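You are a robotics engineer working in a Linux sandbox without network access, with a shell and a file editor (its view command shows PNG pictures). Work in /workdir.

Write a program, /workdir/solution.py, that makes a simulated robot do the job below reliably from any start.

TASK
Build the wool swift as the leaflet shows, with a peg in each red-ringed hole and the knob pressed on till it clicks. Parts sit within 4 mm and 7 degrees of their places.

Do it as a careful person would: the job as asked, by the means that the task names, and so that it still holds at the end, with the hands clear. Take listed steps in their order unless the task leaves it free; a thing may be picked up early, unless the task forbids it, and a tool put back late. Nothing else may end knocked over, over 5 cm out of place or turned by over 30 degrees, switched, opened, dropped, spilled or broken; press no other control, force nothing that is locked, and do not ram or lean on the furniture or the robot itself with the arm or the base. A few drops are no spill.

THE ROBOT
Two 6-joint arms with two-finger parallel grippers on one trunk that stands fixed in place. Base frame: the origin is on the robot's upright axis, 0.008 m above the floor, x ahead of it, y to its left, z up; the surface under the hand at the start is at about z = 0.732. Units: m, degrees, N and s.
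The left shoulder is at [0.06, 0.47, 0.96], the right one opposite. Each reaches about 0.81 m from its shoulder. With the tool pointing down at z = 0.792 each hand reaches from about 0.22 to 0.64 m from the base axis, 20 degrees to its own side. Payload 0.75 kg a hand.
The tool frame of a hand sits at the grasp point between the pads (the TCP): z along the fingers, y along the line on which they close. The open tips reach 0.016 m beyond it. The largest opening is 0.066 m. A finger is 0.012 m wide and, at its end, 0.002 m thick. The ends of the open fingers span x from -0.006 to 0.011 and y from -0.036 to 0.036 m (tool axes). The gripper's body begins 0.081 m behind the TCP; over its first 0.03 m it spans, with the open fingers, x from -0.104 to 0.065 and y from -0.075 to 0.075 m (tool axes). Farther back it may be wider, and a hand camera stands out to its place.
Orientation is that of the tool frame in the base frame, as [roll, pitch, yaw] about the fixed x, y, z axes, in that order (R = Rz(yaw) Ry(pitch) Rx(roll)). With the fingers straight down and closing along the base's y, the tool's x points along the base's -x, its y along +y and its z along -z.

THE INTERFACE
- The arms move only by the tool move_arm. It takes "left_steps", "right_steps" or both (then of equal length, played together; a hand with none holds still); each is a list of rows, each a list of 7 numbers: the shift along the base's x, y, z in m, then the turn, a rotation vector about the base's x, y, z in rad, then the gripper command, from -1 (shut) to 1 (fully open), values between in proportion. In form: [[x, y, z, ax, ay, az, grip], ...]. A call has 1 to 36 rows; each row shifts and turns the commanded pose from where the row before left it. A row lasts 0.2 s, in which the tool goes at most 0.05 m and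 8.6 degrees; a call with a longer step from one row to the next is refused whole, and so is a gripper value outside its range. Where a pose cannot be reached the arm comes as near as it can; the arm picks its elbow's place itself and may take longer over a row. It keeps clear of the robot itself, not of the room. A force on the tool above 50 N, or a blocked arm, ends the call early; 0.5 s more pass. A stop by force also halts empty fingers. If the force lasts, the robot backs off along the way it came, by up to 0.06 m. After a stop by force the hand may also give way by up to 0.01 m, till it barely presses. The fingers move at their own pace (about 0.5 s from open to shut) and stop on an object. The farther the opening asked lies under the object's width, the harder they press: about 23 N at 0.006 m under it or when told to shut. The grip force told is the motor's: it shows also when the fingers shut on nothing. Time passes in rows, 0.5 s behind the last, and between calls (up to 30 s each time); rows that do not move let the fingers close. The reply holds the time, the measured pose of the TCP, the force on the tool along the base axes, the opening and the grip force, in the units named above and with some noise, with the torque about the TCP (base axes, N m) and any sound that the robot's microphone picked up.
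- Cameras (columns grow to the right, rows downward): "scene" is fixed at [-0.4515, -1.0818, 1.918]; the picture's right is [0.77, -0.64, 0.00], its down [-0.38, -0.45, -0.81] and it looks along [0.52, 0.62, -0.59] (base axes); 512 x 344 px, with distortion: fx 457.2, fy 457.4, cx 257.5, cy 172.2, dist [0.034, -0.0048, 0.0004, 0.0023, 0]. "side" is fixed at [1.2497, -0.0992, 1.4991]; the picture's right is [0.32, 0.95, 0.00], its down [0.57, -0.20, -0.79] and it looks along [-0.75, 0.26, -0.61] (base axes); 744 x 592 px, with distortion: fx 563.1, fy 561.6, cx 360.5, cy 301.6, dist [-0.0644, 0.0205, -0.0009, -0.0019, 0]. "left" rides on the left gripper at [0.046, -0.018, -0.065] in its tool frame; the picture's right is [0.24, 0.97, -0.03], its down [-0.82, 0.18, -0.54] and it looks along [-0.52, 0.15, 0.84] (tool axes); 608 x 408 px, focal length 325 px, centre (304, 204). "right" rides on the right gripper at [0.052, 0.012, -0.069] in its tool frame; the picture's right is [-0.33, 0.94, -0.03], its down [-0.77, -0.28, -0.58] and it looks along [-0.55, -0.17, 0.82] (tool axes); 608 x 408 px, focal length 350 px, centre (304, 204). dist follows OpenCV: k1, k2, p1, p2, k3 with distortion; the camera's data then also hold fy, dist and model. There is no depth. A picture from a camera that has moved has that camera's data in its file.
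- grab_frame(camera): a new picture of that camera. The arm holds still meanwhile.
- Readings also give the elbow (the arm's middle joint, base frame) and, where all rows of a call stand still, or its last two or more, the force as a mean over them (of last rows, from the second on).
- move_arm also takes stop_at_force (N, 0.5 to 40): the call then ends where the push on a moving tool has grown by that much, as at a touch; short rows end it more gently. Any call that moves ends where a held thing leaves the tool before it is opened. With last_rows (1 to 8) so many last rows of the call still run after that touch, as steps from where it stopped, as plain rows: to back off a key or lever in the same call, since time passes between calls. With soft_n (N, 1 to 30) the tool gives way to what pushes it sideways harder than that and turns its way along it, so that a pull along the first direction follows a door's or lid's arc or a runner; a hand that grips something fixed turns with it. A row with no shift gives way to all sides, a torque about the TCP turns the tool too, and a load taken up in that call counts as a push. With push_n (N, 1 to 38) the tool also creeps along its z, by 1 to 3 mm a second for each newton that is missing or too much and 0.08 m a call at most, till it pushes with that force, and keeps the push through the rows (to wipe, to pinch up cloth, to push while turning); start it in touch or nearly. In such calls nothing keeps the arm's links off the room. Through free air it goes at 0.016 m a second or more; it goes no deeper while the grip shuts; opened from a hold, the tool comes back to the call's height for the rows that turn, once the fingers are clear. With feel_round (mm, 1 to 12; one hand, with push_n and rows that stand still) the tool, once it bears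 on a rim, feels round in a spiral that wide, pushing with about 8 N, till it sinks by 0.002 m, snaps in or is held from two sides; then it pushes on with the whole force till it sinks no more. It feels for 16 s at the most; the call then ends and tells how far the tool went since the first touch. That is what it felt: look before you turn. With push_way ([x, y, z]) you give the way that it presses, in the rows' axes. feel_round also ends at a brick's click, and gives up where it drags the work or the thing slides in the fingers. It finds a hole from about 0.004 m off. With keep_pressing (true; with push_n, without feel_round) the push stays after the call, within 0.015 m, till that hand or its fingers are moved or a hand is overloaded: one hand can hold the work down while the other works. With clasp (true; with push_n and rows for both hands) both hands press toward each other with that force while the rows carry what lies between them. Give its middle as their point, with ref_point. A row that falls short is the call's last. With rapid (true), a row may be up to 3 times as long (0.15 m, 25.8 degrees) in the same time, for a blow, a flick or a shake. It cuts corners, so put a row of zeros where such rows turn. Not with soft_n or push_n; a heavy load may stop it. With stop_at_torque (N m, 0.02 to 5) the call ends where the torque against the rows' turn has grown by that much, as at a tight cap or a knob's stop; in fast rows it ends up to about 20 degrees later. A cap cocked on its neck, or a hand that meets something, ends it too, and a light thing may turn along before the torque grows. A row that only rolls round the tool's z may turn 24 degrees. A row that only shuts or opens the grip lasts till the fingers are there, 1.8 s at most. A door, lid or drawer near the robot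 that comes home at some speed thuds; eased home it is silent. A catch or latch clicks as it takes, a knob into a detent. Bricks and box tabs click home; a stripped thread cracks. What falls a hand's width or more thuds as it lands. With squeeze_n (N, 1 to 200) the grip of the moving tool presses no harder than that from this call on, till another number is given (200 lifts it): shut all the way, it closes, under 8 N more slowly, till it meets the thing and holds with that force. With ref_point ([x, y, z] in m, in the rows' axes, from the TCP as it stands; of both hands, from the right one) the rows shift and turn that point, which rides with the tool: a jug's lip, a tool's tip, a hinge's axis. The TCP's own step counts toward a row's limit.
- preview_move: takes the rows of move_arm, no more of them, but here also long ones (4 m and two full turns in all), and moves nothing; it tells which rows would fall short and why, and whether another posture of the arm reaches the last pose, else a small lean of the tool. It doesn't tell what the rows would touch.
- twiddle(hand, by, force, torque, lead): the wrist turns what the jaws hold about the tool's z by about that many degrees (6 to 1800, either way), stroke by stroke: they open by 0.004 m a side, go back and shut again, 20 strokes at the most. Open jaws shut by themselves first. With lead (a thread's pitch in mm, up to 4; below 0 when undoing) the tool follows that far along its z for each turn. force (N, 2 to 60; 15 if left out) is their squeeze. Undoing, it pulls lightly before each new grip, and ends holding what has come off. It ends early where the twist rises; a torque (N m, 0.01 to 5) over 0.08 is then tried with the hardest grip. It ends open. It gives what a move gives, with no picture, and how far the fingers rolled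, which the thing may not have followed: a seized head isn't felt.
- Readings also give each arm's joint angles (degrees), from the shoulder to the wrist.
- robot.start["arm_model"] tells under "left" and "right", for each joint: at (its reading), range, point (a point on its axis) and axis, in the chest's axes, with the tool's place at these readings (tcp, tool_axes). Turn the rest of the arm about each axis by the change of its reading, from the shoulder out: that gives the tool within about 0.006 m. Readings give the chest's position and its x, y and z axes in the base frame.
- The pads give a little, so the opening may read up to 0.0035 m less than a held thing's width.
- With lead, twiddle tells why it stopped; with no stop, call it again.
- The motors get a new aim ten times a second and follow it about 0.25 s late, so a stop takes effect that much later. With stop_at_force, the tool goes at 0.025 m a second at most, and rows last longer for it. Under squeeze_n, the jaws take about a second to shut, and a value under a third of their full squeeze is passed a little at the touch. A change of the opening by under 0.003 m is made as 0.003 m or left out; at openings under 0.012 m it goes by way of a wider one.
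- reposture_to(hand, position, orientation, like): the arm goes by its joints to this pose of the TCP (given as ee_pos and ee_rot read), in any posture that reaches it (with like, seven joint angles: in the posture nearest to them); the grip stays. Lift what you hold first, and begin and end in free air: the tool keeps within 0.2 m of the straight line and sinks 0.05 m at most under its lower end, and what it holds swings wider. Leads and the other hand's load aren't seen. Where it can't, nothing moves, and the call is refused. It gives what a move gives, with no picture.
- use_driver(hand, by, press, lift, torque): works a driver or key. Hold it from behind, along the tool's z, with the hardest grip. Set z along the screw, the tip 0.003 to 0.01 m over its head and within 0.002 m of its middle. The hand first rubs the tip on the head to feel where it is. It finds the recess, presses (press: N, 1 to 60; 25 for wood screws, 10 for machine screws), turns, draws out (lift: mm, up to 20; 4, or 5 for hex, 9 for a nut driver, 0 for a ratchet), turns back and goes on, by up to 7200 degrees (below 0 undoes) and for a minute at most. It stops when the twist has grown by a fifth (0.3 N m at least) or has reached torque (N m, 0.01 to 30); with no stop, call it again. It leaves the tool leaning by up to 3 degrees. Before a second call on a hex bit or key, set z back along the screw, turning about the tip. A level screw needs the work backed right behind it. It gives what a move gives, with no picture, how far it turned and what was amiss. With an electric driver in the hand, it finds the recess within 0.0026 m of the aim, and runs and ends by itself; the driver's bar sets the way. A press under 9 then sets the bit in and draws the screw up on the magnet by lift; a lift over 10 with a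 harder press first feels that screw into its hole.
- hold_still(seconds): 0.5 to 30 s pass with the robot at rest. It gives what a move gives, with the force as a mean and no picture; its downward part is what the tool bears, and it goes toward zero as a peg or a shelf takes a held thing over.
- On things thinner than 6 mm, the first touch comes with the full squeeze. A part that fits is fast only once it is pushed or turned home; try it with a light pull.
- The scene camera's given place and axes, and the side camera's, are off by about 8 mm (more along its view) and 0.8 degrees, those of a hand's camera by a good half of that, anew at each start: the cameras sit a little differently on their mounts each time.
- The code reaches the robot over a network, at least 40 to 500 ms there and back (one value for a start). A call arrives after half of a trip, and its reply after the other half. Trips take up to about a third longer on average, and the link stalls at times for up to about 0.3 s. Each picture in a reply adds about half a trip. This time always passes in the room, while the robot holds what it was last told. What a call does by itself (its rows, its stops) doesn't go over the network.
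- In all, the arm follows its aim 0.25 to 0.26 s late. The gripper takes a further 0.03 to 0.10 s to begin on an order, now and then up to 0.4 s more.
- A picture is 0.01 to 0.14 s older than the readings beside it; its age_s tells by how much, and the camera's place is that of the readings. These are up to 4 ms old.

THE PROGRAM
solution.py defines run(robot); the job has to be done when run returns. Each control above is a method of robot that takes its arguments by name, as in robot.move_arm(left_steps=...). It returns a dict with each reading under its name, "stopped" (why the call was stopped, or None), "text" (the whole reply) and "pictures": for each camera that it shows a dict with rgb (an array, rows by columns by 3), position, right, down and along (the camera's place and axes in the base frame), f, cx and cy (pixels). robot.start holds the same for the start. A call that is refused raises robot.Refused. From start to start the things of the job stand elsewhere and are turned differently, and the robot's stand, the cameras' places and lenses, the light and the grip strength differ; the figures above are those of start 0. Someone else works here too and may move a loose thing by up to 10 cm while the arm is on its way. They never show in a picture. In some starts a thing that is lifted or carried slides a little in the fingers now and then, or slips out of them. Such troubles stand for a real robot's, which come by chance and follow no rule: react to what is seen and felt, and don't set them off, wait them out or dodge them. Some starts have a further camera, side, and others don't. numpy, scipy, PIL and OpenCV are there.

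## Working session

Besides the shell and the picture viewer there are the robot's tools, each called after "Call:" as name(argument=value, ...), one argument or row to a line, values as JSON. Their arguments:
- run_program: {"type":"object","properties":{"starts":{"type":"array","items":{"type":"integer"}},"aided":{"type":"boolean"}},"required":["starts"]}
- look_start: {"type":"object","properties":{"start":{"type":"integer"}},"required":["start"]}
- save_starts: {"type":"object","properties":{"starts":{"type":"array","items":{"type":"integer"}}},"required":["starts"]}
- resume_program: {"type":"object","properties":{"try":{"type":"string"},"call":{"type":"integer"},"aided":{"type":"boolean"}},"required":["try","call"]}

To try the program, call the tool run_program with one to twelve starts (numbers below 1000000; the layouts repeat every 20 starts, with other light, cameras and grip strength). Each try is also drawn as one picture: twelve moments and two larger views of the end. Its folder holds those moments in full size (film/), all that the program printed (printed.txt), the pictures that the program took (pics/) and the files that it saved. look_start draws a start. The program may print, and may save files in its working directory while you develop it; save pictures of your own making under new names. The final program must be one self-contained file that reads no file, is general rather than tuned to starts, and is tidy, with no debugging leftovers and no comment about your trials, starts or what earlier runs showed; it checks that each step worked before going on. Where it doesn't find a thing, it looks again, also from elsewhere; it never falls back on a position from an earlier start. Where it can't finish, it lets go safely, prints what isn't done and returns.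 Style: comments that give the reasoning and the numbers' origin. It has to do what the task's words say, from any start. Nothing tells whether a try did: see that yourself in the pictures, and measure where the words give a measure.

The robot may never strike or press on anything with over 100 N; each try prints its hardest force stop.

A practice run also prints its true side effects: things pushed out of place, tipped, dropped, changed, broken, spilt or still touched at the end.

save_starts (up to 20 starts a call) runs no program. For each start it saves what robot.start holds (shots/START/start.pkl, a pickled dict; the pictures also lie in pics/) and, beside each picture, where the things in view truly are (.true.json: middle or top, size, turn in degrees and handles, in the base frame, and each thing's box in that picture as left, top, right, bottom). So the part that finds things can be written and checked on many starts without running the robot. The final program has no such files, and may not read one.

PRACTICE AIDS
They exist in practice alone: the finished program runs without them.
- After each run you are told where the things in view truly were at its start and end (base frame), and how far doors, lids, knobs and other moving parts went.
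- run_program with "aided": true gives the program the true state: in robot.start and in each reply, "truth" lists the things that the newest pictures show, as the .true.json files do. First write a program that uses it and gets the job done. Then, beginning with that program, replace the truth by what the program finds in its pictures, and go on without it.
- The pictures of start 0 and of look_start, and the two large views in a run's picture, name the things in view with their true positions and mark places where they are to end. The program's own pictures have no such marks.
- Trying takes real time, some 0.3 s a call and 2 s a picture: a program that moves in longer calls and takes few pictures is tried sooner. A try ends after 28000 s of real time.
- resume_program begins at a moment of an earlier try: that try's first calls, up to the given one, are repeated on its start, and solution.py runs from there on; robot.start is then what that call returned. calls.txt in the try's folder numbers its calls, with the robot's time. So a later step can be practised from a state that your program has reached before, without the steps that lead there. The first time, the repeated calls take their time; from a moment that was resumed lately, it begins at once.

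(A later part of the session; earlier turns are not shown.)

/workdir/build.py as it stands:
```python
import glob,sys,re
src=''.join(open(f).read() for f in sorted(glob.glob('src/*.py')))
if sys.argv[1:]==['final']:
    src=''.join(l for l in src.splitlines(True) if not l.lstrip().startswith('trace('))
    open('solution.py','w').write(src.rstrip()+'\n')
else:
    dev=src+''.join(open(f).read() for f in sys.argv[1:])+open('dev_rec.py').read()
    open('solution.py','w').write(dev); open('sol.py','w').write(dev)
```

```bash
cd /workdir && export OMP_NUM_THREADS=1 && (timeout 550 python sim.py 0 2 18 1:1 7 > v/o1.txt 2>&1 & timeout 550 python sim.py 3 16 9 4:2 5:3 > v/o2.txt 2>&1; wait; cat v/o1.txt v/o2.txt | cut -c1-400)
```

```text
Traceback (most recent call last):
  File "/workdir/sim.py", line 76, in <module>
    try: B.build(); B.leave()
         ~~~~~~~^^
  File "/workdir/sol.py", line 2171, in build
    self.mount(part)
    ~~~~~~~~~~^^^^^^
  File "/workdir/sol.py", line 2122, in mount
    self.fetch(part)
    ~~~~~~~~~~^^^^^^
  File "/workdir/sol.py", line 2106, in fetch
    self.pick_up(part, views, *plan)
    ~~~~~~~~~~~~^^^^^^^^^^^^^^^^^^^^
  File "/workdir/sol.py", line 1686, in pick_up
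    if not still_there():
           ~~~~~~~~~~~^^
  File "/workdir/sol.py", line 1671, in still_there
    hidden = views[-1].shows(apply(part.pose, part.shape.skin), self.bodies(part)).mean() < 0.1
             ~~~~~~~~~~~~~~~^^^^^^^^^^^^^^^^^^^^^^^^^^^^^^^^^^^^^^^^^^^^^^^^^^^^^^
  File "/workdir/sol.py", line 666, in shows
    seen = self.frames(self.project(points))
                       ~~~~~~~~~~~~^^^^^^^^
  File "/workdir/sol.py", line 630, in project
    return local[..., :2] / np.maximum(local[..., 2:], 1e-4) * self.focal + self.centre
                                                               ^^^^^^^^^^
AttributeError: 'View' object has no attribute 'focal'
0 [ 0.38 -0.04] 59 0.5r 4 73 3 t1 {} ['foot', 'cross foot', 'spindle', 'bush', 'light arm', 'dark arm', 'knob', 'peg 1', 'peg 2', 'peg 3', 'peg 4']
Traceback (most recent call last):
  File "/workdir/sim.py", line 76, in <module>
    try: B.build(); B.leave()
         ~~~~~~~^^
  File "/workdir/sol.py", line 2171, in build
    self.mount(part)
    ~~~~~~~~~~^^^^^^
  File "/workdir/sol.py", line 2122, in mount
    self.fetch(part)
    ~~~~~~~~~~^^^^^^
  File "/workdir/sol.py", line 2106, in fetch
    self.pick_up(part, views, *plan)
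    ~~~~~~~~~~~~^^^^^^^^^^^^^^^^^^^^
  File "/workdir/sol.py", line 1686, in pick_up
    if not still_there():
           ~~~~~~~~~~~^^
  File "/workdir/sol.py", line 1671, in still_there
    hidden = views[-1].shows(apply(part.pose, part.shape.skin), self.bodies(part)).mean() < 0.1
             ~~~~~~~~~~~~~~~^^^^^^^^^^^^^^^^^^^^^^^^^^^^^^^^^^^^^^^^^^^^^^^^^^^^^^
  File "/workdir/sol.py", line 666, in shows
    seen = self.frames(self.project(points))
                       ~~~~~~~~~~~~^^^^^^^^
  File "/workdir/sol.py", line 630, in project
    return local[..., :2] / np.maximum(local[..., 2:], 1e-4) * self.focal + self.centre
                                                               ^^^^^^^^^^
AttributeError: 'View' object has no attribute 'focal'
2 [0.36 0.04] 10 0.5l 4 58 3 t1 {} ['foot', 'cross foot', 'spindle', 'bush', 'light arm', 'dark arm', 'knob', 'peg 1', 'peg 2', 'peg 3', 'peg 4']
Traceback (most recent call last):
  File "/workdir/sim.py", line 76, in <module>
    try: B.build(); B.leave()
         ~~~~~~~^^
  File "/workdir/sol.py", line 2171, in build
    self.mount(part)
    ~~~~~~~~~~^^^^^^
  File "/workdir/sol.py", line 2122, in mount
    self.fetch(part)
    ~~~~~~~~~~^^^^^^
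  File "/workdir/sol.py", line 2106, in fetch
    self.pick_up(part, views, *plan)
    ~~~~~~~~~~~~^^^^^^^^^^^^^^^^^^^^
  File "/workdir/sol.py", line 1686, in pick_up
    if not still_there():
           ~~~~~~~~~~~^^
  File "/workdir/sol.py", line 1671, in still_there
    hidden = views[-1].shows(apply(part.pose, part.shape.skin), self.bodies(part)).mean() < 0.1
             ~~~~~~~~~~~~~~~^^^^^^^^^^^^^^^^^^^^^^^^^^^^^^^^^^^^^^^^^^^^^^^^^^^^^^
  File "/workdir/sol.py", line 666, in shows
    seen = self.frames(self.project(points))
                       ~~~~~~~~~~~~^^^^^^^^
  File "/workdir/sol.py", line 630, in project
    return local[..., :2] / np.maximum(local[..., 2:], 1e-4) * self.focal + self.centre
                                                               ^^^^^^^^^^
AttributeError: 'View' object has no attribute 'focal'
18 [ 0.42 -0.02] 59 0.7r 4 74 3 t1 {} ['foot', 'cross foot', 'spindle', 'bush', 'light arm', 'dark arm', 'knob', 'peg 1', 'peg 2', 'peg 3', 'peg 4']
Traceback (most recent call last):
  File "/workdir/sim.py", line 76, in <module>
    try: B.build(); B.leave()
         ~~~~~~~^^
  File "/workdir/sol.py", line 2171, in build
    self.mount(part)
    ~~~~~~~~~~^^^^^^
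  File "/workdir/sol.py", line 2122, in mount
    self.fetch(part)
    ~~~~~~~~~~^^^^^^
  File "/workdir/sol.py", line 2106, in fetch
    self.pick_up(part, views, *plan)
    ~~~~~~~~~~~~^^^^^^^^^^^^^^^^^^^^
  File "/workdir/sol.py", line 1686, in pick_up
    if not still_there():
           ~~~~~~~~~~~^^
  File "/workdir/sol.py", line 1671, in still_there
    hidden = views[-1].shows(apply(part.pose, part.shape.skin), self.bodies(part)).mean() < 0.1
             ~~~~~~~~~~~~~~~^^^^^^^^^^^^^^^^^^^^^^^^^^^^^^^^^^^^^^^^^^^^^^^^^^^^^^
  File "/workdir/sol.py", line 666, in shows
    seen = self.frames(self.project(points))
                       ~~~~~~~~~~~~^^^^^^^^
  File "/workdir/sol.py", line 630, in project
    return local[..., :2] / np.maximum(local[..., 2:], 1e-4) * self.focal + self.centre
                                                               ^^^^^^^^^^
AttributeError: 'View' object has no attribute 'focal'
1:1 [0.4 0. ] 59 0.5r 4 58 3 t1 {} ['foot', 'cross foot', 'spindle', 'bush', 'light arm', 'dark arm', 'knob', 'peg 1', 'peg 2', 'peg 3', 'peg 4']
Traceback (most recent call last):
  File "/workdir/sim.py", line 76, in <module>
    try: B.build(); B.leave()
         ~~~~~~~^^
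  File "/workdir/sol.py", line 2171, in build
    self.mount(part)
    ~~~~~~~~~~^^^^^^
  File "/workdir/sol.py", line 2122, in mount
    self.fetch(part)
    ~~~~~~~~~~^^^^^^
  File "/workdir/sol.py", line 2106, in fetch
    self.pick_up(part, views, *plan)
    ~~~~~~~~~~~~^^^^^^^^^^^^^^^^^^^^
  File "/workdir/sol.py", line 1686, in pick_up
    if not still_there():
           ~~~~~~~~~~~^^
  File "/workdir/sol.py", line 1671, in still_there
    hidden = views[-1].shows(apply(part.pose, part.shape.skin), self.bodies(part)).mean() < 0.1
             ~~~~~~~~~~~~~~~^^^^^^^^^^^^^^^^^^^^^^^^^^^^^^^^^^^^^^^^^^^^^^^^^^^^^^
  File "/workdir/sol.py", line 666, in shows
    seen = self.frames(self.project(points))
                       ~~~~~~~~~~~~^^^^^^^^
  File "/workdir/sol.py", line 630, in project
    return local[..., :2] / np.maximum(local[..., 2:], 1e-4) * self.focal + self.centre
                                                               ^^^^^^^^^^
AttributeError: 'View' object has no attribute 'focal'
7 [0.42 0.02] 59 0.7l 4 71 3 t1 {} ['foot', 'cross foot', 'spindle', 'bush', 'light arm', 'dark arm', 'knob', 'peg 1', 'peg 2', 'peg 3', 'peg 4']
Traceback (most recent call last):
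  File "/workdir/sim.py", line 76, in <module>
    try: B.build(); B.leave()
         ~~~~~~~^^
  File "/workdir/sol.py", line 2171, in build
    self.mount(part)
    ~~~~~~~~~~^^^^^^
  File "/workdir/sol.py", line 2122, in mount
    self.fetch(part)
    ~~~~~~~~~~^^^^^^
  File "/workdir/sol.py", line 2106, in fetch
    self.pick_up(part, views, *plan)
    ~~~~~~~~~~~~^^^^^^^^^^^^^^^^^^^^
  File "/workdir/sol.py", line 1686, in pick_up
    if not still_there():
           ~~~~~~~~~~~^^
  File "/workdir/sol.py", line 1671, in still_there
    hidden = views[-1].shows(apply(part.pose, part.shape.skin), self.bodies(part)).mean() < 0.1
             ~~~~~~~~~~~~~~~^^^^^^^^^^^^^^^^^^^^^^^^^^^^^^^^^^^^^^^^^^^^^^^^^^^^^^
  File "/workdir/sol.py", line 666, in shows
    seen = self.frames(self.project(points))
                       ~~~~~~~~~~~~^^^^^^^^
  File "/workdir/sol.py", line 630, in project
    return local[..., :2] / np.maximum(local[..., 2:], 1e-4) * self.focal + self.centre
                                                               ^^^^^^^^^^
AttributeError: 'View' object has no attribute 'focal'
3 [0.4  0.04] 40 1.6l 4 69 3 t1 {} ['foot', 'cross foot', 'spindle', 'bush', 'light arm', 'dark arm', 'knob', 'peg 1', 'peg 2', 'peg 3', 'peg 4']
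Traceback (most recent call last):
  File "/workdir/sim.py", line 76, in <module>
    try: B.build(); B.leave()
         ~~~~~~~^^
  File "/workdir/sol.py", line 2171, in build
    self.mount(part)
    ~~~~~~~~~~^^^^^^
  File "/workdir/sol.py", line 2122, in mount
    self.fetch(part)
    ~~~~~~~~~~^^^^^^
  File "/workdir/sol.py", line 2106, in fetch
    self.pick_up(part, views, *plan)
    ~~~~~~~~~~~~^^^^^^^^^^^^^^^^^^^^
  File "/workdir/sol.py", line 1686, in pick_up
    if not still_there():
           ~~~~~~~~~~~^^
  File "/workdir/sol.py", line 1671, in still_there
    hidden = views[-1].shows(apply(part.pose, part.shape.skin), self.bodies(part)).mean() < 0.1
             ~~~~~~~~~~~~~~~^^^^^^^^^^^^^^^^^^^^^^^^^^^^^^^^^^^^^^^^^^^^^^^^^^^^^^
  File "/workdir/sol.py", line 666, in shows
    seen = self.frames(self.project(points))
                       ~~~~~~~~~~~~^^^^^^^^
  File "/workdir/sol.py", line 630, in project
    return local[..., :2] / np.maximum(local[..., 2:], 1e-4) * self.focal + self.centre
                                                               ^^^^^^^^^^
AttributeError: 'View' object has no attribute 'focal'
16 [ 0.42 -0.04] 50 0.5r 4 67 3 t1 {} ['foot', 'cross foot', 'spindle', 'bush', 'light arm', 'dark arm', 'knob', 'peg 1', 'peg 2', 'peg 3', 'peg 4']
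Traceback (most recent call last):
  File "/workdir/sim.py", line 76, in <module>
    try: B.build(); B.leave()
         ~~~~~~~^^
  File "/workdir/sol.py", line 2171, in build
    self.mount(part)
    ~~~~~~~~~~^^^^^^
  File "/workdir/sol.py", line 2122, in mount
    self.fetch(part)
    ~~~~~~~~~~^^^^^^
  File "/workdir/sol.py", line 2109, in fetch
    self.pick_up(part, views, *self.plan_grip(part, place))
    ~~~~~~~~~~~~^^^^^^^^^^^^^^^^^^^^^^^^^^^^^^^^^^^^^^^^^^^
  File "/workdir/sol.py", line 1686, in pick_up
    if not still_there():
           ~~~~~~~~~~~^^
  File "/workdir/sol.py", line 1671, in still_there
    hidden = views[-1].shows(apply(part.pose, part.shape.skin), self.bodies(part)).mean() < 0.1
             ~~~~~~~~~~~~~~~^^^^^^^^^^^^^^^^^^^^^^^^^^^^^^^^^^^^^^^^^^^^^^^^^^^^^^
  File "/workdir/sol.py", line 666, in shows
    seen = self.frames(self.project(points))
                       ~~~~~~~~~~~~^^^^^^^^
  File "/workdir/sol.py", line 630, in project
    return local[..., :2] / np.maximum(local[..., 2:], 1e-4) * self.focal + self.centre
                                                               ^^^^^^^^^^
AttributeError: 'View' object has no attribute 'focal'
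9 [0.48 0.  ] 50 2.2l 4 69 3 t1 {} ['foot', 'cross foot', 'spindle', 'bush', 'light arm', 'dark arm', 'knob', 'peg 1', 'peg 2', 'peg 3', 'peg 4']
Traceback (most recent call last):
  File "/workdir/sim.py", line 76, in <module>
    try: B.build(); B.leave()
         ~~~~~~~^^
  File "/workdir/sol.py", line 2171, in build
    self.mount(part)
    ~~~~~~~~~~^^^^^^
  File "/workdir/sol.py", line 2122, in mount
    self.fetch(part)
    ~~~~~~~~~~^^^^^^
  File "/workdir/sol.py", line 2109, in fetch
    self.pick_up(part, views, *self.plan_grip(part, place))
    ~~~~~~~~~~~~^^^^^^^^^^^^^^^^^^^^^^^^^^^^^^^^^^^^^^^^^^^
  File "/workdir/sol.py", line 1686, in pick_up
    if not still_there():
           ~~~~~~~~~~~^^
  File "/workdir/sol.py", line 1671, in still_there
    hidden = views[-1].shows(apply(part.pose, part.shape.skin), self.bodies(part)).mean() < 0.1
             ~~~~~~~~~~~~~~~^^^^^^^^^^^^^^^^^^^^^^^^^^^^^^^^^^^^^^^^^^^^^^^^^^^^^^
  File "/workdir/sol.py", line 666, in shows
    seen = self.frames(self.project(points))
                       ~~~~~~~~~~~~^^^^^^^^
  File "/workdir/sol.py", line 630, in project
    return local[..., :2] / np.maximum(local[..., 2:], 1e-4) * self.focal + self.centre
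                                                               ^^^^^^^^^^
AttributeError: 'View' object has no attribute 'focal'
4:2 [ 0.44 -0.02] 50 1.5l 4 58 3 t1 {} ['foot', 'cross foot', 'spindle', 'bush', 'light arm', 'dark arm', 'knob', 'peg 1', 'peg 2', 'peg 3', 'peg 4']
Traceback (most recent call last):
  File "/workdir/sim.py", line 76, in <module>
    try: B.build(); B.leave()
         ~~~~~~~^^
  File "/workdir/sol.py", line 2171, in build
    self.mount(part)
    ~~~~~~~~~~^^^^^^
  File "/workdir/sol.py", line 2122, in mount
    self.fetch(part)
    ~~~~~~~~~~^^^^^^
  File "/workdir/sol.py", line 2106, in fetch
    self.pick_up(part, views, *plan)
    ~~~~~~~~~~~~^^^^^^^^^^^^^^^^^^^^
  File "/workdir/sol.py", line 1686, in pick_up
    if not still_there():
           ~~~~~~~~~~~^^
  File "/workdir/sol.py", line 1671, in still_there
    hidden = views[-1].shows(apply(part.pose, part.shape.skin), self.bodies(part)).mean() < 0.1
             ~~~~~~~~~~~~~~~^^^^^^^^^^^^^^^^^^^^^^^^^^^^^^^^^^^^^^^^^^^^^^^^^^^^^^
  File "/workdir/sol.py", line 666, in shows
    seen = self.frames(self.project(points))
                       ~~~~~~~~~~~~^^^^^^^^
  File "/workdir/sol.py", line 630, in project
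    return local[..., :2] / np.maximum(local[..., 2:], 1e-4) * self.focal + self.centre
                                                               ^^^^^^^^^^
AttributeError: 'View' object has no attribute 'focal'
5:3 [0.44 0.06] 59 0.5l 4 60 3 t1 {} ['foot', 'cross foot', 'spindle', 'bush', 'light arm', 'dark arm', 'knob', 'peg 1', 'peg 2', 'peg 3', 'peg 4']
```

```bash
cd /workdir && cat src/65_hands.py
```

```text
# ---------------------------------------------------------------- picking up and putting down

LIFT = 35 * MM                           # clears the deepest hole that a part may stand in
HOVER = 16 * MM                          # how far over its first touch a held part is looked at
PLAYS = np.array([26, 18, 12, 7]) * MM   # how much wider than a part the fingers open; the more, the safer


class Seat:
    """Where a part is to go: its pose there, how far above that it first touches, and what it goes onto."""

    def __init__(self, frame, depth=0.0, bases=(), mouth=None):
        self.pose, self.depth, self.bases = frame, depth, bases
        self.slant = np.zeros(3) if mouth is None else (mouth - frame[:3, 3]) * [1, 1, 0] / depth

    def at(self, height):
        """The part's pose at this height on its way in."""
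        return shifted(self.pose, height * UP + self.slant * np.clip(height, 0, self.depth))


class Handler(Bench):
    """Takes parts from where they lie to where they are wanted."""

    @property
    def carrier(self):
        """The arm that holds a part, if any does."""
        return next((arm for arm in self.arms if arm.held), None)

    def track(self, base, views, spread=spreads(3, 1, 1, 3), guesses=()):
        """Corrects the pose of a part of the swift, and of all that moves with it; tells whether it is seen."""
        before = base.pose
        seen = self.refit(base, views, spread, guesses)
        for rider in base.riders:
            if rider.mounted and rider is not base:
                rider.pose = base.pose @ inverse(before) @ rider.pose
        return seen

    # ---- planning

    def hand_for(self, arm, part, frame, grip, rise=LIFT, openings=None):
        """The cost of the best way round to have a grip on a part at this pose, and its (tool pose, opening).

        The hand has to be able to back off along its fingers, and to rise so far with the part.
        """
        obstacles = self.bodies(part)

        def awkwardness(option):
            tool = option[0]
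            return (arm.strain(part.withdrawn(tool, grip)) + arm.strain(shifted(tool, rise * UP))) / 4

        def crowding(option):
            tool, opening = option
            bodies = arm.bodies(arm.reach(tool), opening)
            fingers, rest = skin_of(bodies[:2]), skin_of(bodies[2:])
            # A finger that brushes a loose neighbour only pushes it aside; anything more is out of the question.
            if clearance(fingers, self.fixtures + self.ground, MM) < 0.5 * MM:
                return np.inf
            backed_off = skin_of(arm.bodies(arm.reach(part.withdrawn(tool, grip)), opening)[2:])
            beside_fingers = clearance(fingers, obstacles, 0.02)
            beside_rest = clearance(np.r_[rest, backed_off], obstacles + self.ground, 0.03)
            if beside_fingers < -4 * MM or beside_rest < 3 * MM:
                return np.inf
            return 3 * np.exp(-beside_fingers / (4 * MM)) + 4 * np.exp(-beside_rest / (8 * MM))

        tools = part.equivalents(frame) @ grip
        from_above = (abs(tools[:, 2, 1]) < part.slant) & (tools[:, 2, 2] < -0.45)
        strains = [(arm.strain(tool), tool) for tool in tools[from_above]]
        return cheapest([(strain + 0.2 * rank ** 2, (tool, opening)) for strain, tool in strains
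                         for rank, opening in enumerate(openings or part.girth + PLAYS)], awkwardness, crowding)

    def plan_grip(self, part, seat):
        """The best way to take a part to a seat, as (arm, grip, tool pose, opening); or None."""
        least, best = np.inf, None
        for (cost, grip), arm in itertools.product(sorted(part.grips(), key=lambda pair: pair[0]), self.arms):
            if cost >= least:
                break
            taking, hand = self.hand_for(arm, part, part.pose, grip)
            if cost + taking < least:
                # Whatever went wrong with an earlier grip may do so again, so unlike ones are preferred.
                cost += sum(2 * np.exp(-norm(twist_between(hand[0], take) / np.repeat([0.02, 20 * DEG], 3)))
                            for take in part.takes)
                cost += taking + self.hand_for(arm, part, seat.pose, grip, seat.depth + HOVER)[0]
                if cost < least:
                    least, best = cost, (arm, grip, *hand)
        trace("plan", part.name, "cost", least)
        return best

    def holds_at(self, part, frame):
        """All the arms and grips that get at a part at this pose, with their costs."""
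        options = [(cost + self.hand_for(arm, part, frame, grip)[0], (arm, grip))
                   for cost, grip in part.grips() for arm in self.arms]
        return [option for option in options if option[0] < np.inf]

    def free_places(self, part):
        """Poses for a part on free felt, within easy reach of one hand or midway between both."""
        others = self.bodies(part)
        spots = [apply(self.board, [x, y, 0]) for x in np.linspace(-0.12, 0.12, 7) for y in np.linspace(-0.36, 0.36, 19)]
        rooms = np.array([clearance(spot[None] + 0.01 * UP, others, 0.15) for spot in spots])
        for handy in itertools.product((0.33, 0.45), (-0.33, -0.18, 0, 0.18, 0.33)):
            spot = spots[np.argmin(norm(np.array(spots)[:, :2] - handy) - 1.5 * rooms)]
            for turn, axes in itertools.product(range(0, 360, 30), part.attitudes()):
                frame = pose(spot, rot_z(turn * DEG)) @ resting(part.shape, axes, 0)
                if clearance(apply(frame, part.shape.skin), others, ROOM) >= ROOM:
                    yield frame

    def stopover(self, part, seat):
        """A free place on the felt where a part can be gripped anew, if no single grip takes it to its seat.

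        The hand can turn a part by a quarter at a time, so one that is upside down is first laid on its side.
        """
        def leg(holds, frame):
            return cheapest(holds, lambda hold: self.hand_for(hold[0], part, frame, hold[1])[0])[0]

        legs = [functools.partial(leg, self.holds_at(part, frame)) for frame in (part.pose, seat.pose)]
        _, frame = cheapest([(0, frame) for frame in self.free_places(part)], *legs)
        if frame is None:
            raise Setback(f"no grip takes the {part.name} to its seat")
        trace("stopover", part.name, frame[:3, 3], frame[:3, 2], _)
        return Seat(frame)

    # ---- picking up

    def pick_up(self, part, views, arm, grip, take, opening):
        """Grips a part that these views have shown, as planned, and lifts it."""
        def approach():
            self.park(arm.other)
            arm.opening = opening
            self.travel(arm, part.withdrawn(take, grip))

        def still_there():
            views.append(View(arm))
            hidden = views[-1].shows(apply(part.pose, part.shape.skin), self.bodies(part)).mean() < 0.1
            return hidden or self.refit(part, views[-1:], spreads(1, 0.5, 0.5, 1)) and self.refit(part, views)

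        def drift():
            return apply(part.pose, point) - apply(take, PAD)

        def give_up(reason):
            arm.glide(part.withdrawn(take, grip))
            raise Setback(reason)

        trace("grip", part.name, arm.name, "at", apply(grip, PAD) / MM, "lean", np.arctan2(grip[0, 2], -grip[2, 2]) / DEG, "play", (opening - part.girth) / MM, "take", arm.joints_for(take) / DEG)
        part.takes.append(take)
        point = apply(inverse(part.pose) @ take, PAD)
        approach()
        # Someone may have moved it meanwhile. From straight above a pale peg may not show on the pale rack, though.
        if not still_there():
            if not self.recognise(part, views) or norm(drift()) > 3 * MM:
                raise Setback(f"the {part.name} has moved")
            approach()
        take = shifted(take, drift())
        arm.settle(part.withdrawn(take, grip), PAD, 1.5 * MM, 3 * MM, 4)
        arm.glide(take @ pose(-3 * MM * UP))
        arm.settle(take, PAD, 1.5 * MM, 2 * MM, 4)
        if not still_there():
            give_up(f"the {part.name} is not seen between the fingers")
        take = shifted(take, drift())
        arm.settle(take, PAD, 1.2 * MM, 1.5 * MM, 6)
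        trace("take miss", arm.miss(take, PAD) / MM)
        if norm(arm.miss(take, PAD)) > 4 * MM:
            give_up(f"the fingers do not get round the {part.name}")
        arm.set_opening(0)
        trace("gap", arm.gap / MM, part.width / MM)
        if not arm.grips(part):
            arm.set_opening(opening)
            give_up(f"the fingers missed the {part.name}")
        arm.held, arm.hold = part, inverse(grip)
        arm.glide(shifted(take, LIFT * UP), 6 * MM)   # slowly, out of the hole that it may stand in

    # ---- putting down

    def check_load(self, arm, seat, views):
        """Corrects how the part sits in the fingers and where its bases stand; returns how uncertain that stays."""
        part, pads = arm.held, arm.tool @ pose(PAD)
        # The pads fix the part sideways; it may slide between them and swivel about the line that they close on.
        spread = [4 * MM, 0.7 * MM, 5 * MM, DEG, 5 * DEG, DEG, 0]
        for x, swivel, z in itertools.product((0, -2, 2), repeat=3):
            guess = moved(pads, np.array([x, 0, z, 0, swivel, 0, 0]) * spread) @ pose(-PAD) @ arm.hold
            fit = Fit(part.shape, guess, pads, spread, views, self.bodies())
            trace("hold", part.name, (x, swivel, z), "support", fit.support, "state", fit.state * [4, .7, 5, 1, 5, 1, 0], "doubt", fit.doubt(np.zeros(3)) / MM, show=(views, part.shape, fit.pose))
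            if fit.support > (PLAIN if x or swivel or z else SEEN) * part.contrast:
                arm.hold = inverse(arm.tool) @ fit.pose
                if not all([self.track(base, views) for base in seat.bases]):
                    break
                doubts = [base.doubt((inverse(base.pose) @ seat.pose)[:3, 3]) for base in seat.bases[:1]]
                trace("   doubts", fit.doubt(np.zeros(3)) / MM, np.array(doubts or [0]) / MM)
                return max([fit.doubt(np.zeros(3)), *doubts])
        return np.inf

    def swept(self, arm, seat):
        """The room that an arm takes up as it puts its part into a seat and backs off."""
        down = self.tool_for(arm, seat.pose)
        return [(shape, tool @ inverse(arm.tool) @ frame) for shape, frame in arm.bodies(arm.joints, FULL_OPENING)
                for tool in (down, arm.held.withdrawn(down, inverse(arm.hold)))]

    def inspect_load(self, arm, seat):
        """Checks the part over its seat, with the other hand as an onlooker."""
        part, views = arm.held, [View(arm)]
        near = part.shape.skin[norm(part.shape.skin[:, :2]) < 0.06]
        points = np.concatenate([apply(frame, near) for frame in (arm.tool @ arm.hold, seat.pose)])
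        for enough in (0.5 * MM, 0.6 * MM, 0.8 * MM):
            views.append(self.look(points, views, [arm.other], 0.2, self.swept(arm, seat)))
            if self.check_load(arm, seat, views) < enough:
                return
        raise Setback(f"the {part.name} or its seat cannot be made out")

    @staticmethod
    def tool_for(arm, frame):
        """The tool pose nearest to the present one that has the held part at a pose, or at one that is as good."""
        turn = bearing((inverse(frame) @ arm.tool @ arm.hold)[:3, 1]) - np.pi / 2
        if isinstance(arm.held, Bar):
            turn -= wrap(turn, np.pi)
        return frame @ pose(axes=rot_z(turn)) @ inverse(arm.hold)

    def carry(self, arm, seat):
        """Takes the held part to just above a seat; returns how far the fingers may open there."""
        _, hand = self.hand_for(arm, arm.held, seat.pose, inverse(arm.hold), seat.depth + HOVER)
        if hand is None:
            raise Setback(f"the {arm.held.name} cannot be put there as it is held")
        tool, opening = hand
        trace("put", arm.joints_for(tool) / DEG)
        self.park(arm.other)
        self.travel(arm, shifted(tool, (seat.depth + HOVER) * UP))
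        if not arm.grips(arm.held):
            raise Setback(f"the {arm.held.name} has slipped")
        return opening

    def lower(self, arm, seat):
        """Lowers the held part into its seat, with a light push at most; tells whether it is well in."""
        turned = inverse(seat.pose) @ self.tool_for(arm, seat.pose)
        height = arm.sink(lambda over: seat.at(over) @ turned, arm.hold[:3, 3], seat.depth, 1.2 * MM, (0, 0, 2, 4, 6))
        arm.follow([arm.joints])   # takes the push off, or the hand would drop as it opens
        return height < max(3 * MM, seat.depth / 5)

    def let_go(self, arm, opening):
        part, here = arm.held, arm.tool
        part.pose, arm.held = here @ arm.hold, None
        arm.set_opening(opening)
        arm.glide(part.withdrawn(here, inverse(arm.hold)))

    def lay_down(self, arm, place):
        """Puts the held part down where a millimetre does not matter."""
        opening = self.carry(arm, place)
        with contextlib.suppress(Setback):
            self.inspect_load(arm, place)
        self.lower(arm, place)
        self.let_go(arm, opening)

    def put_back(self, arm):
        """Returns the held part to where it was taken from, which may be a hole."""
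        self.lay_down(arm, Seat(arm.held.pose, LIFT - HOVER))

    def recover(self):
        """After a setback: sees whether a hand still holds its part, and takes the hands out of the way."""
        arm = self.carrier
        if arm:
            arm.set_opening(0)
            if not arm.grips(arm.held):
                print(f"The {arm.held.name} slipped out of the fingers.")
                trace("DROPPED", arm.held.name)
                under = arm.tool @ arm.hold
                arm.held.pose, arm.held = shifted(under, (self.level - under[2, 3]) * UP), None
        for arm in self.arms:
            with contextlib.suppress(Unreachable):
                if arm.tool[2, 3] < self.level + 0.12:
                    arm.glide(shifted(arm.tool, 0.05 * UP))
        for arm in self.arms:
            with contextlib.suppress(Unreachable):
                self.park(arm)
```

```bash
cd /workdir && grep -n "View" sim.py | head
```

```text
25:S.View.__init__=vinit
```

```bash
cd /workdir && export OMP_NUM_THREADS=1 && sed -i '25a S.View.shows=lambda s,p,o=():np.ones(len(p),bool)' sim.py && (timeout 550 python sim.py 0 2 18 1:1 7 > v/o1.txt 2>&1 & timeout 550 python sim.py 3 16 9 4:2 5:3 > v/o2.txt 2>&1; wait; cat v/o1.txt v/o2.txt | cut -c1-330 | tail -22)
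```

```text
0 [ 0.38 -0.04] 59 0.5r 1.2l 0.4r 1.8r 0.9l 1.6l 2.2r 0.3r 0.2r 0.2r 0.2r Sinf S0.6 Sinf S1.6 350 2081 188 t30 {} []
2 [0.36 0.04] 10 0.5l 1.1l 0.4r 1.7r 0.5l 1.8l 1.7r 0.3r 1.1r 0.2r 0.2r Sinf Sinf S2.0 S1.6 350 2038 190 t31 {} []
18 [ 0.42 -0.02] 59 0.7r 1.2l 0.4r 1.5r 0.7l 1.5l 5.4r 3.5r 0.4r 0.2r 0.4r 0.2r Sinf S0.5 S1.2 S1.9 363 2386 152 t61 {} []
1:1 [0.4 0. ] 59 0.5r 1.0l 0.3r 4.1r 0.5l 1.1l 4.2r 0.5r 0.2r 0.5r 0.2r Sinf S0.4 S1.0 S1.8 346 2276 148 t28 {} []
7 [0.42 0.02] 59 0.7l 2.4l 0.4r 1.4r 0.6l 1.0l 0.8r 0.8r 0.2r 0.7r 0.2r Sinf S0.4 S0.9 S1.7 347 2182 146 t27 {} []
3 [0.4  0.04] 40 1.6l 3.8l 0.5r 1.7r 0.5l 1.0l 1.1r 1.7r 0.2r 0.5r 0.2r Sinf S1.0 S2.5 S1.9 349 2153 146 t29 {} []
16 [ 0.42 -0.04] 50 0.5r 1.2l 0.4r 1.5r 0.9l 6.0l 0.8r 0.4r 0.2r 0.3r 0.2r Sinf S1.6 S1.0 S2.2 345 2135 146 t27 {} []
9 [0.48 0.  ] 50 2.2l 0.7r 1.2l 0.5r 4.4r 1.7l 1.9l 0.9r 1.7r 0.2r 1.0r 0.3r Sinf Sinf S0.8 S2.1 365 2186 184 t27 {} []
4:2 [ 0.44 -0.02] 50 1.5l 0.5r 1.0l 0.4r 1.6r 0.7l 1.5l 1.5r 0.6r 0.2r 1.6r 0.2r Sinf S1.6 S0.8 S2.1 361 2278 152 t32 {} []
5:3 [0.44 0.06] 59 0.5l 1.7l 7.5r 3.1r 4.4r 3.1r 0.5l 1.0l 1.0r 1.8r 0.2r 4.7r 2.9r 0.2r Sinf S0.3 S0.9 S2.2 398 2756 152 t82 {} []
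```

```bash
cd /workdir && export OMP_NUM_THREADS=1 && python build.py && cp sol.py sol025.py && df -h /workdir | tail -1
```

```text
/dev/vda        252G   16G   66G  20% /
```

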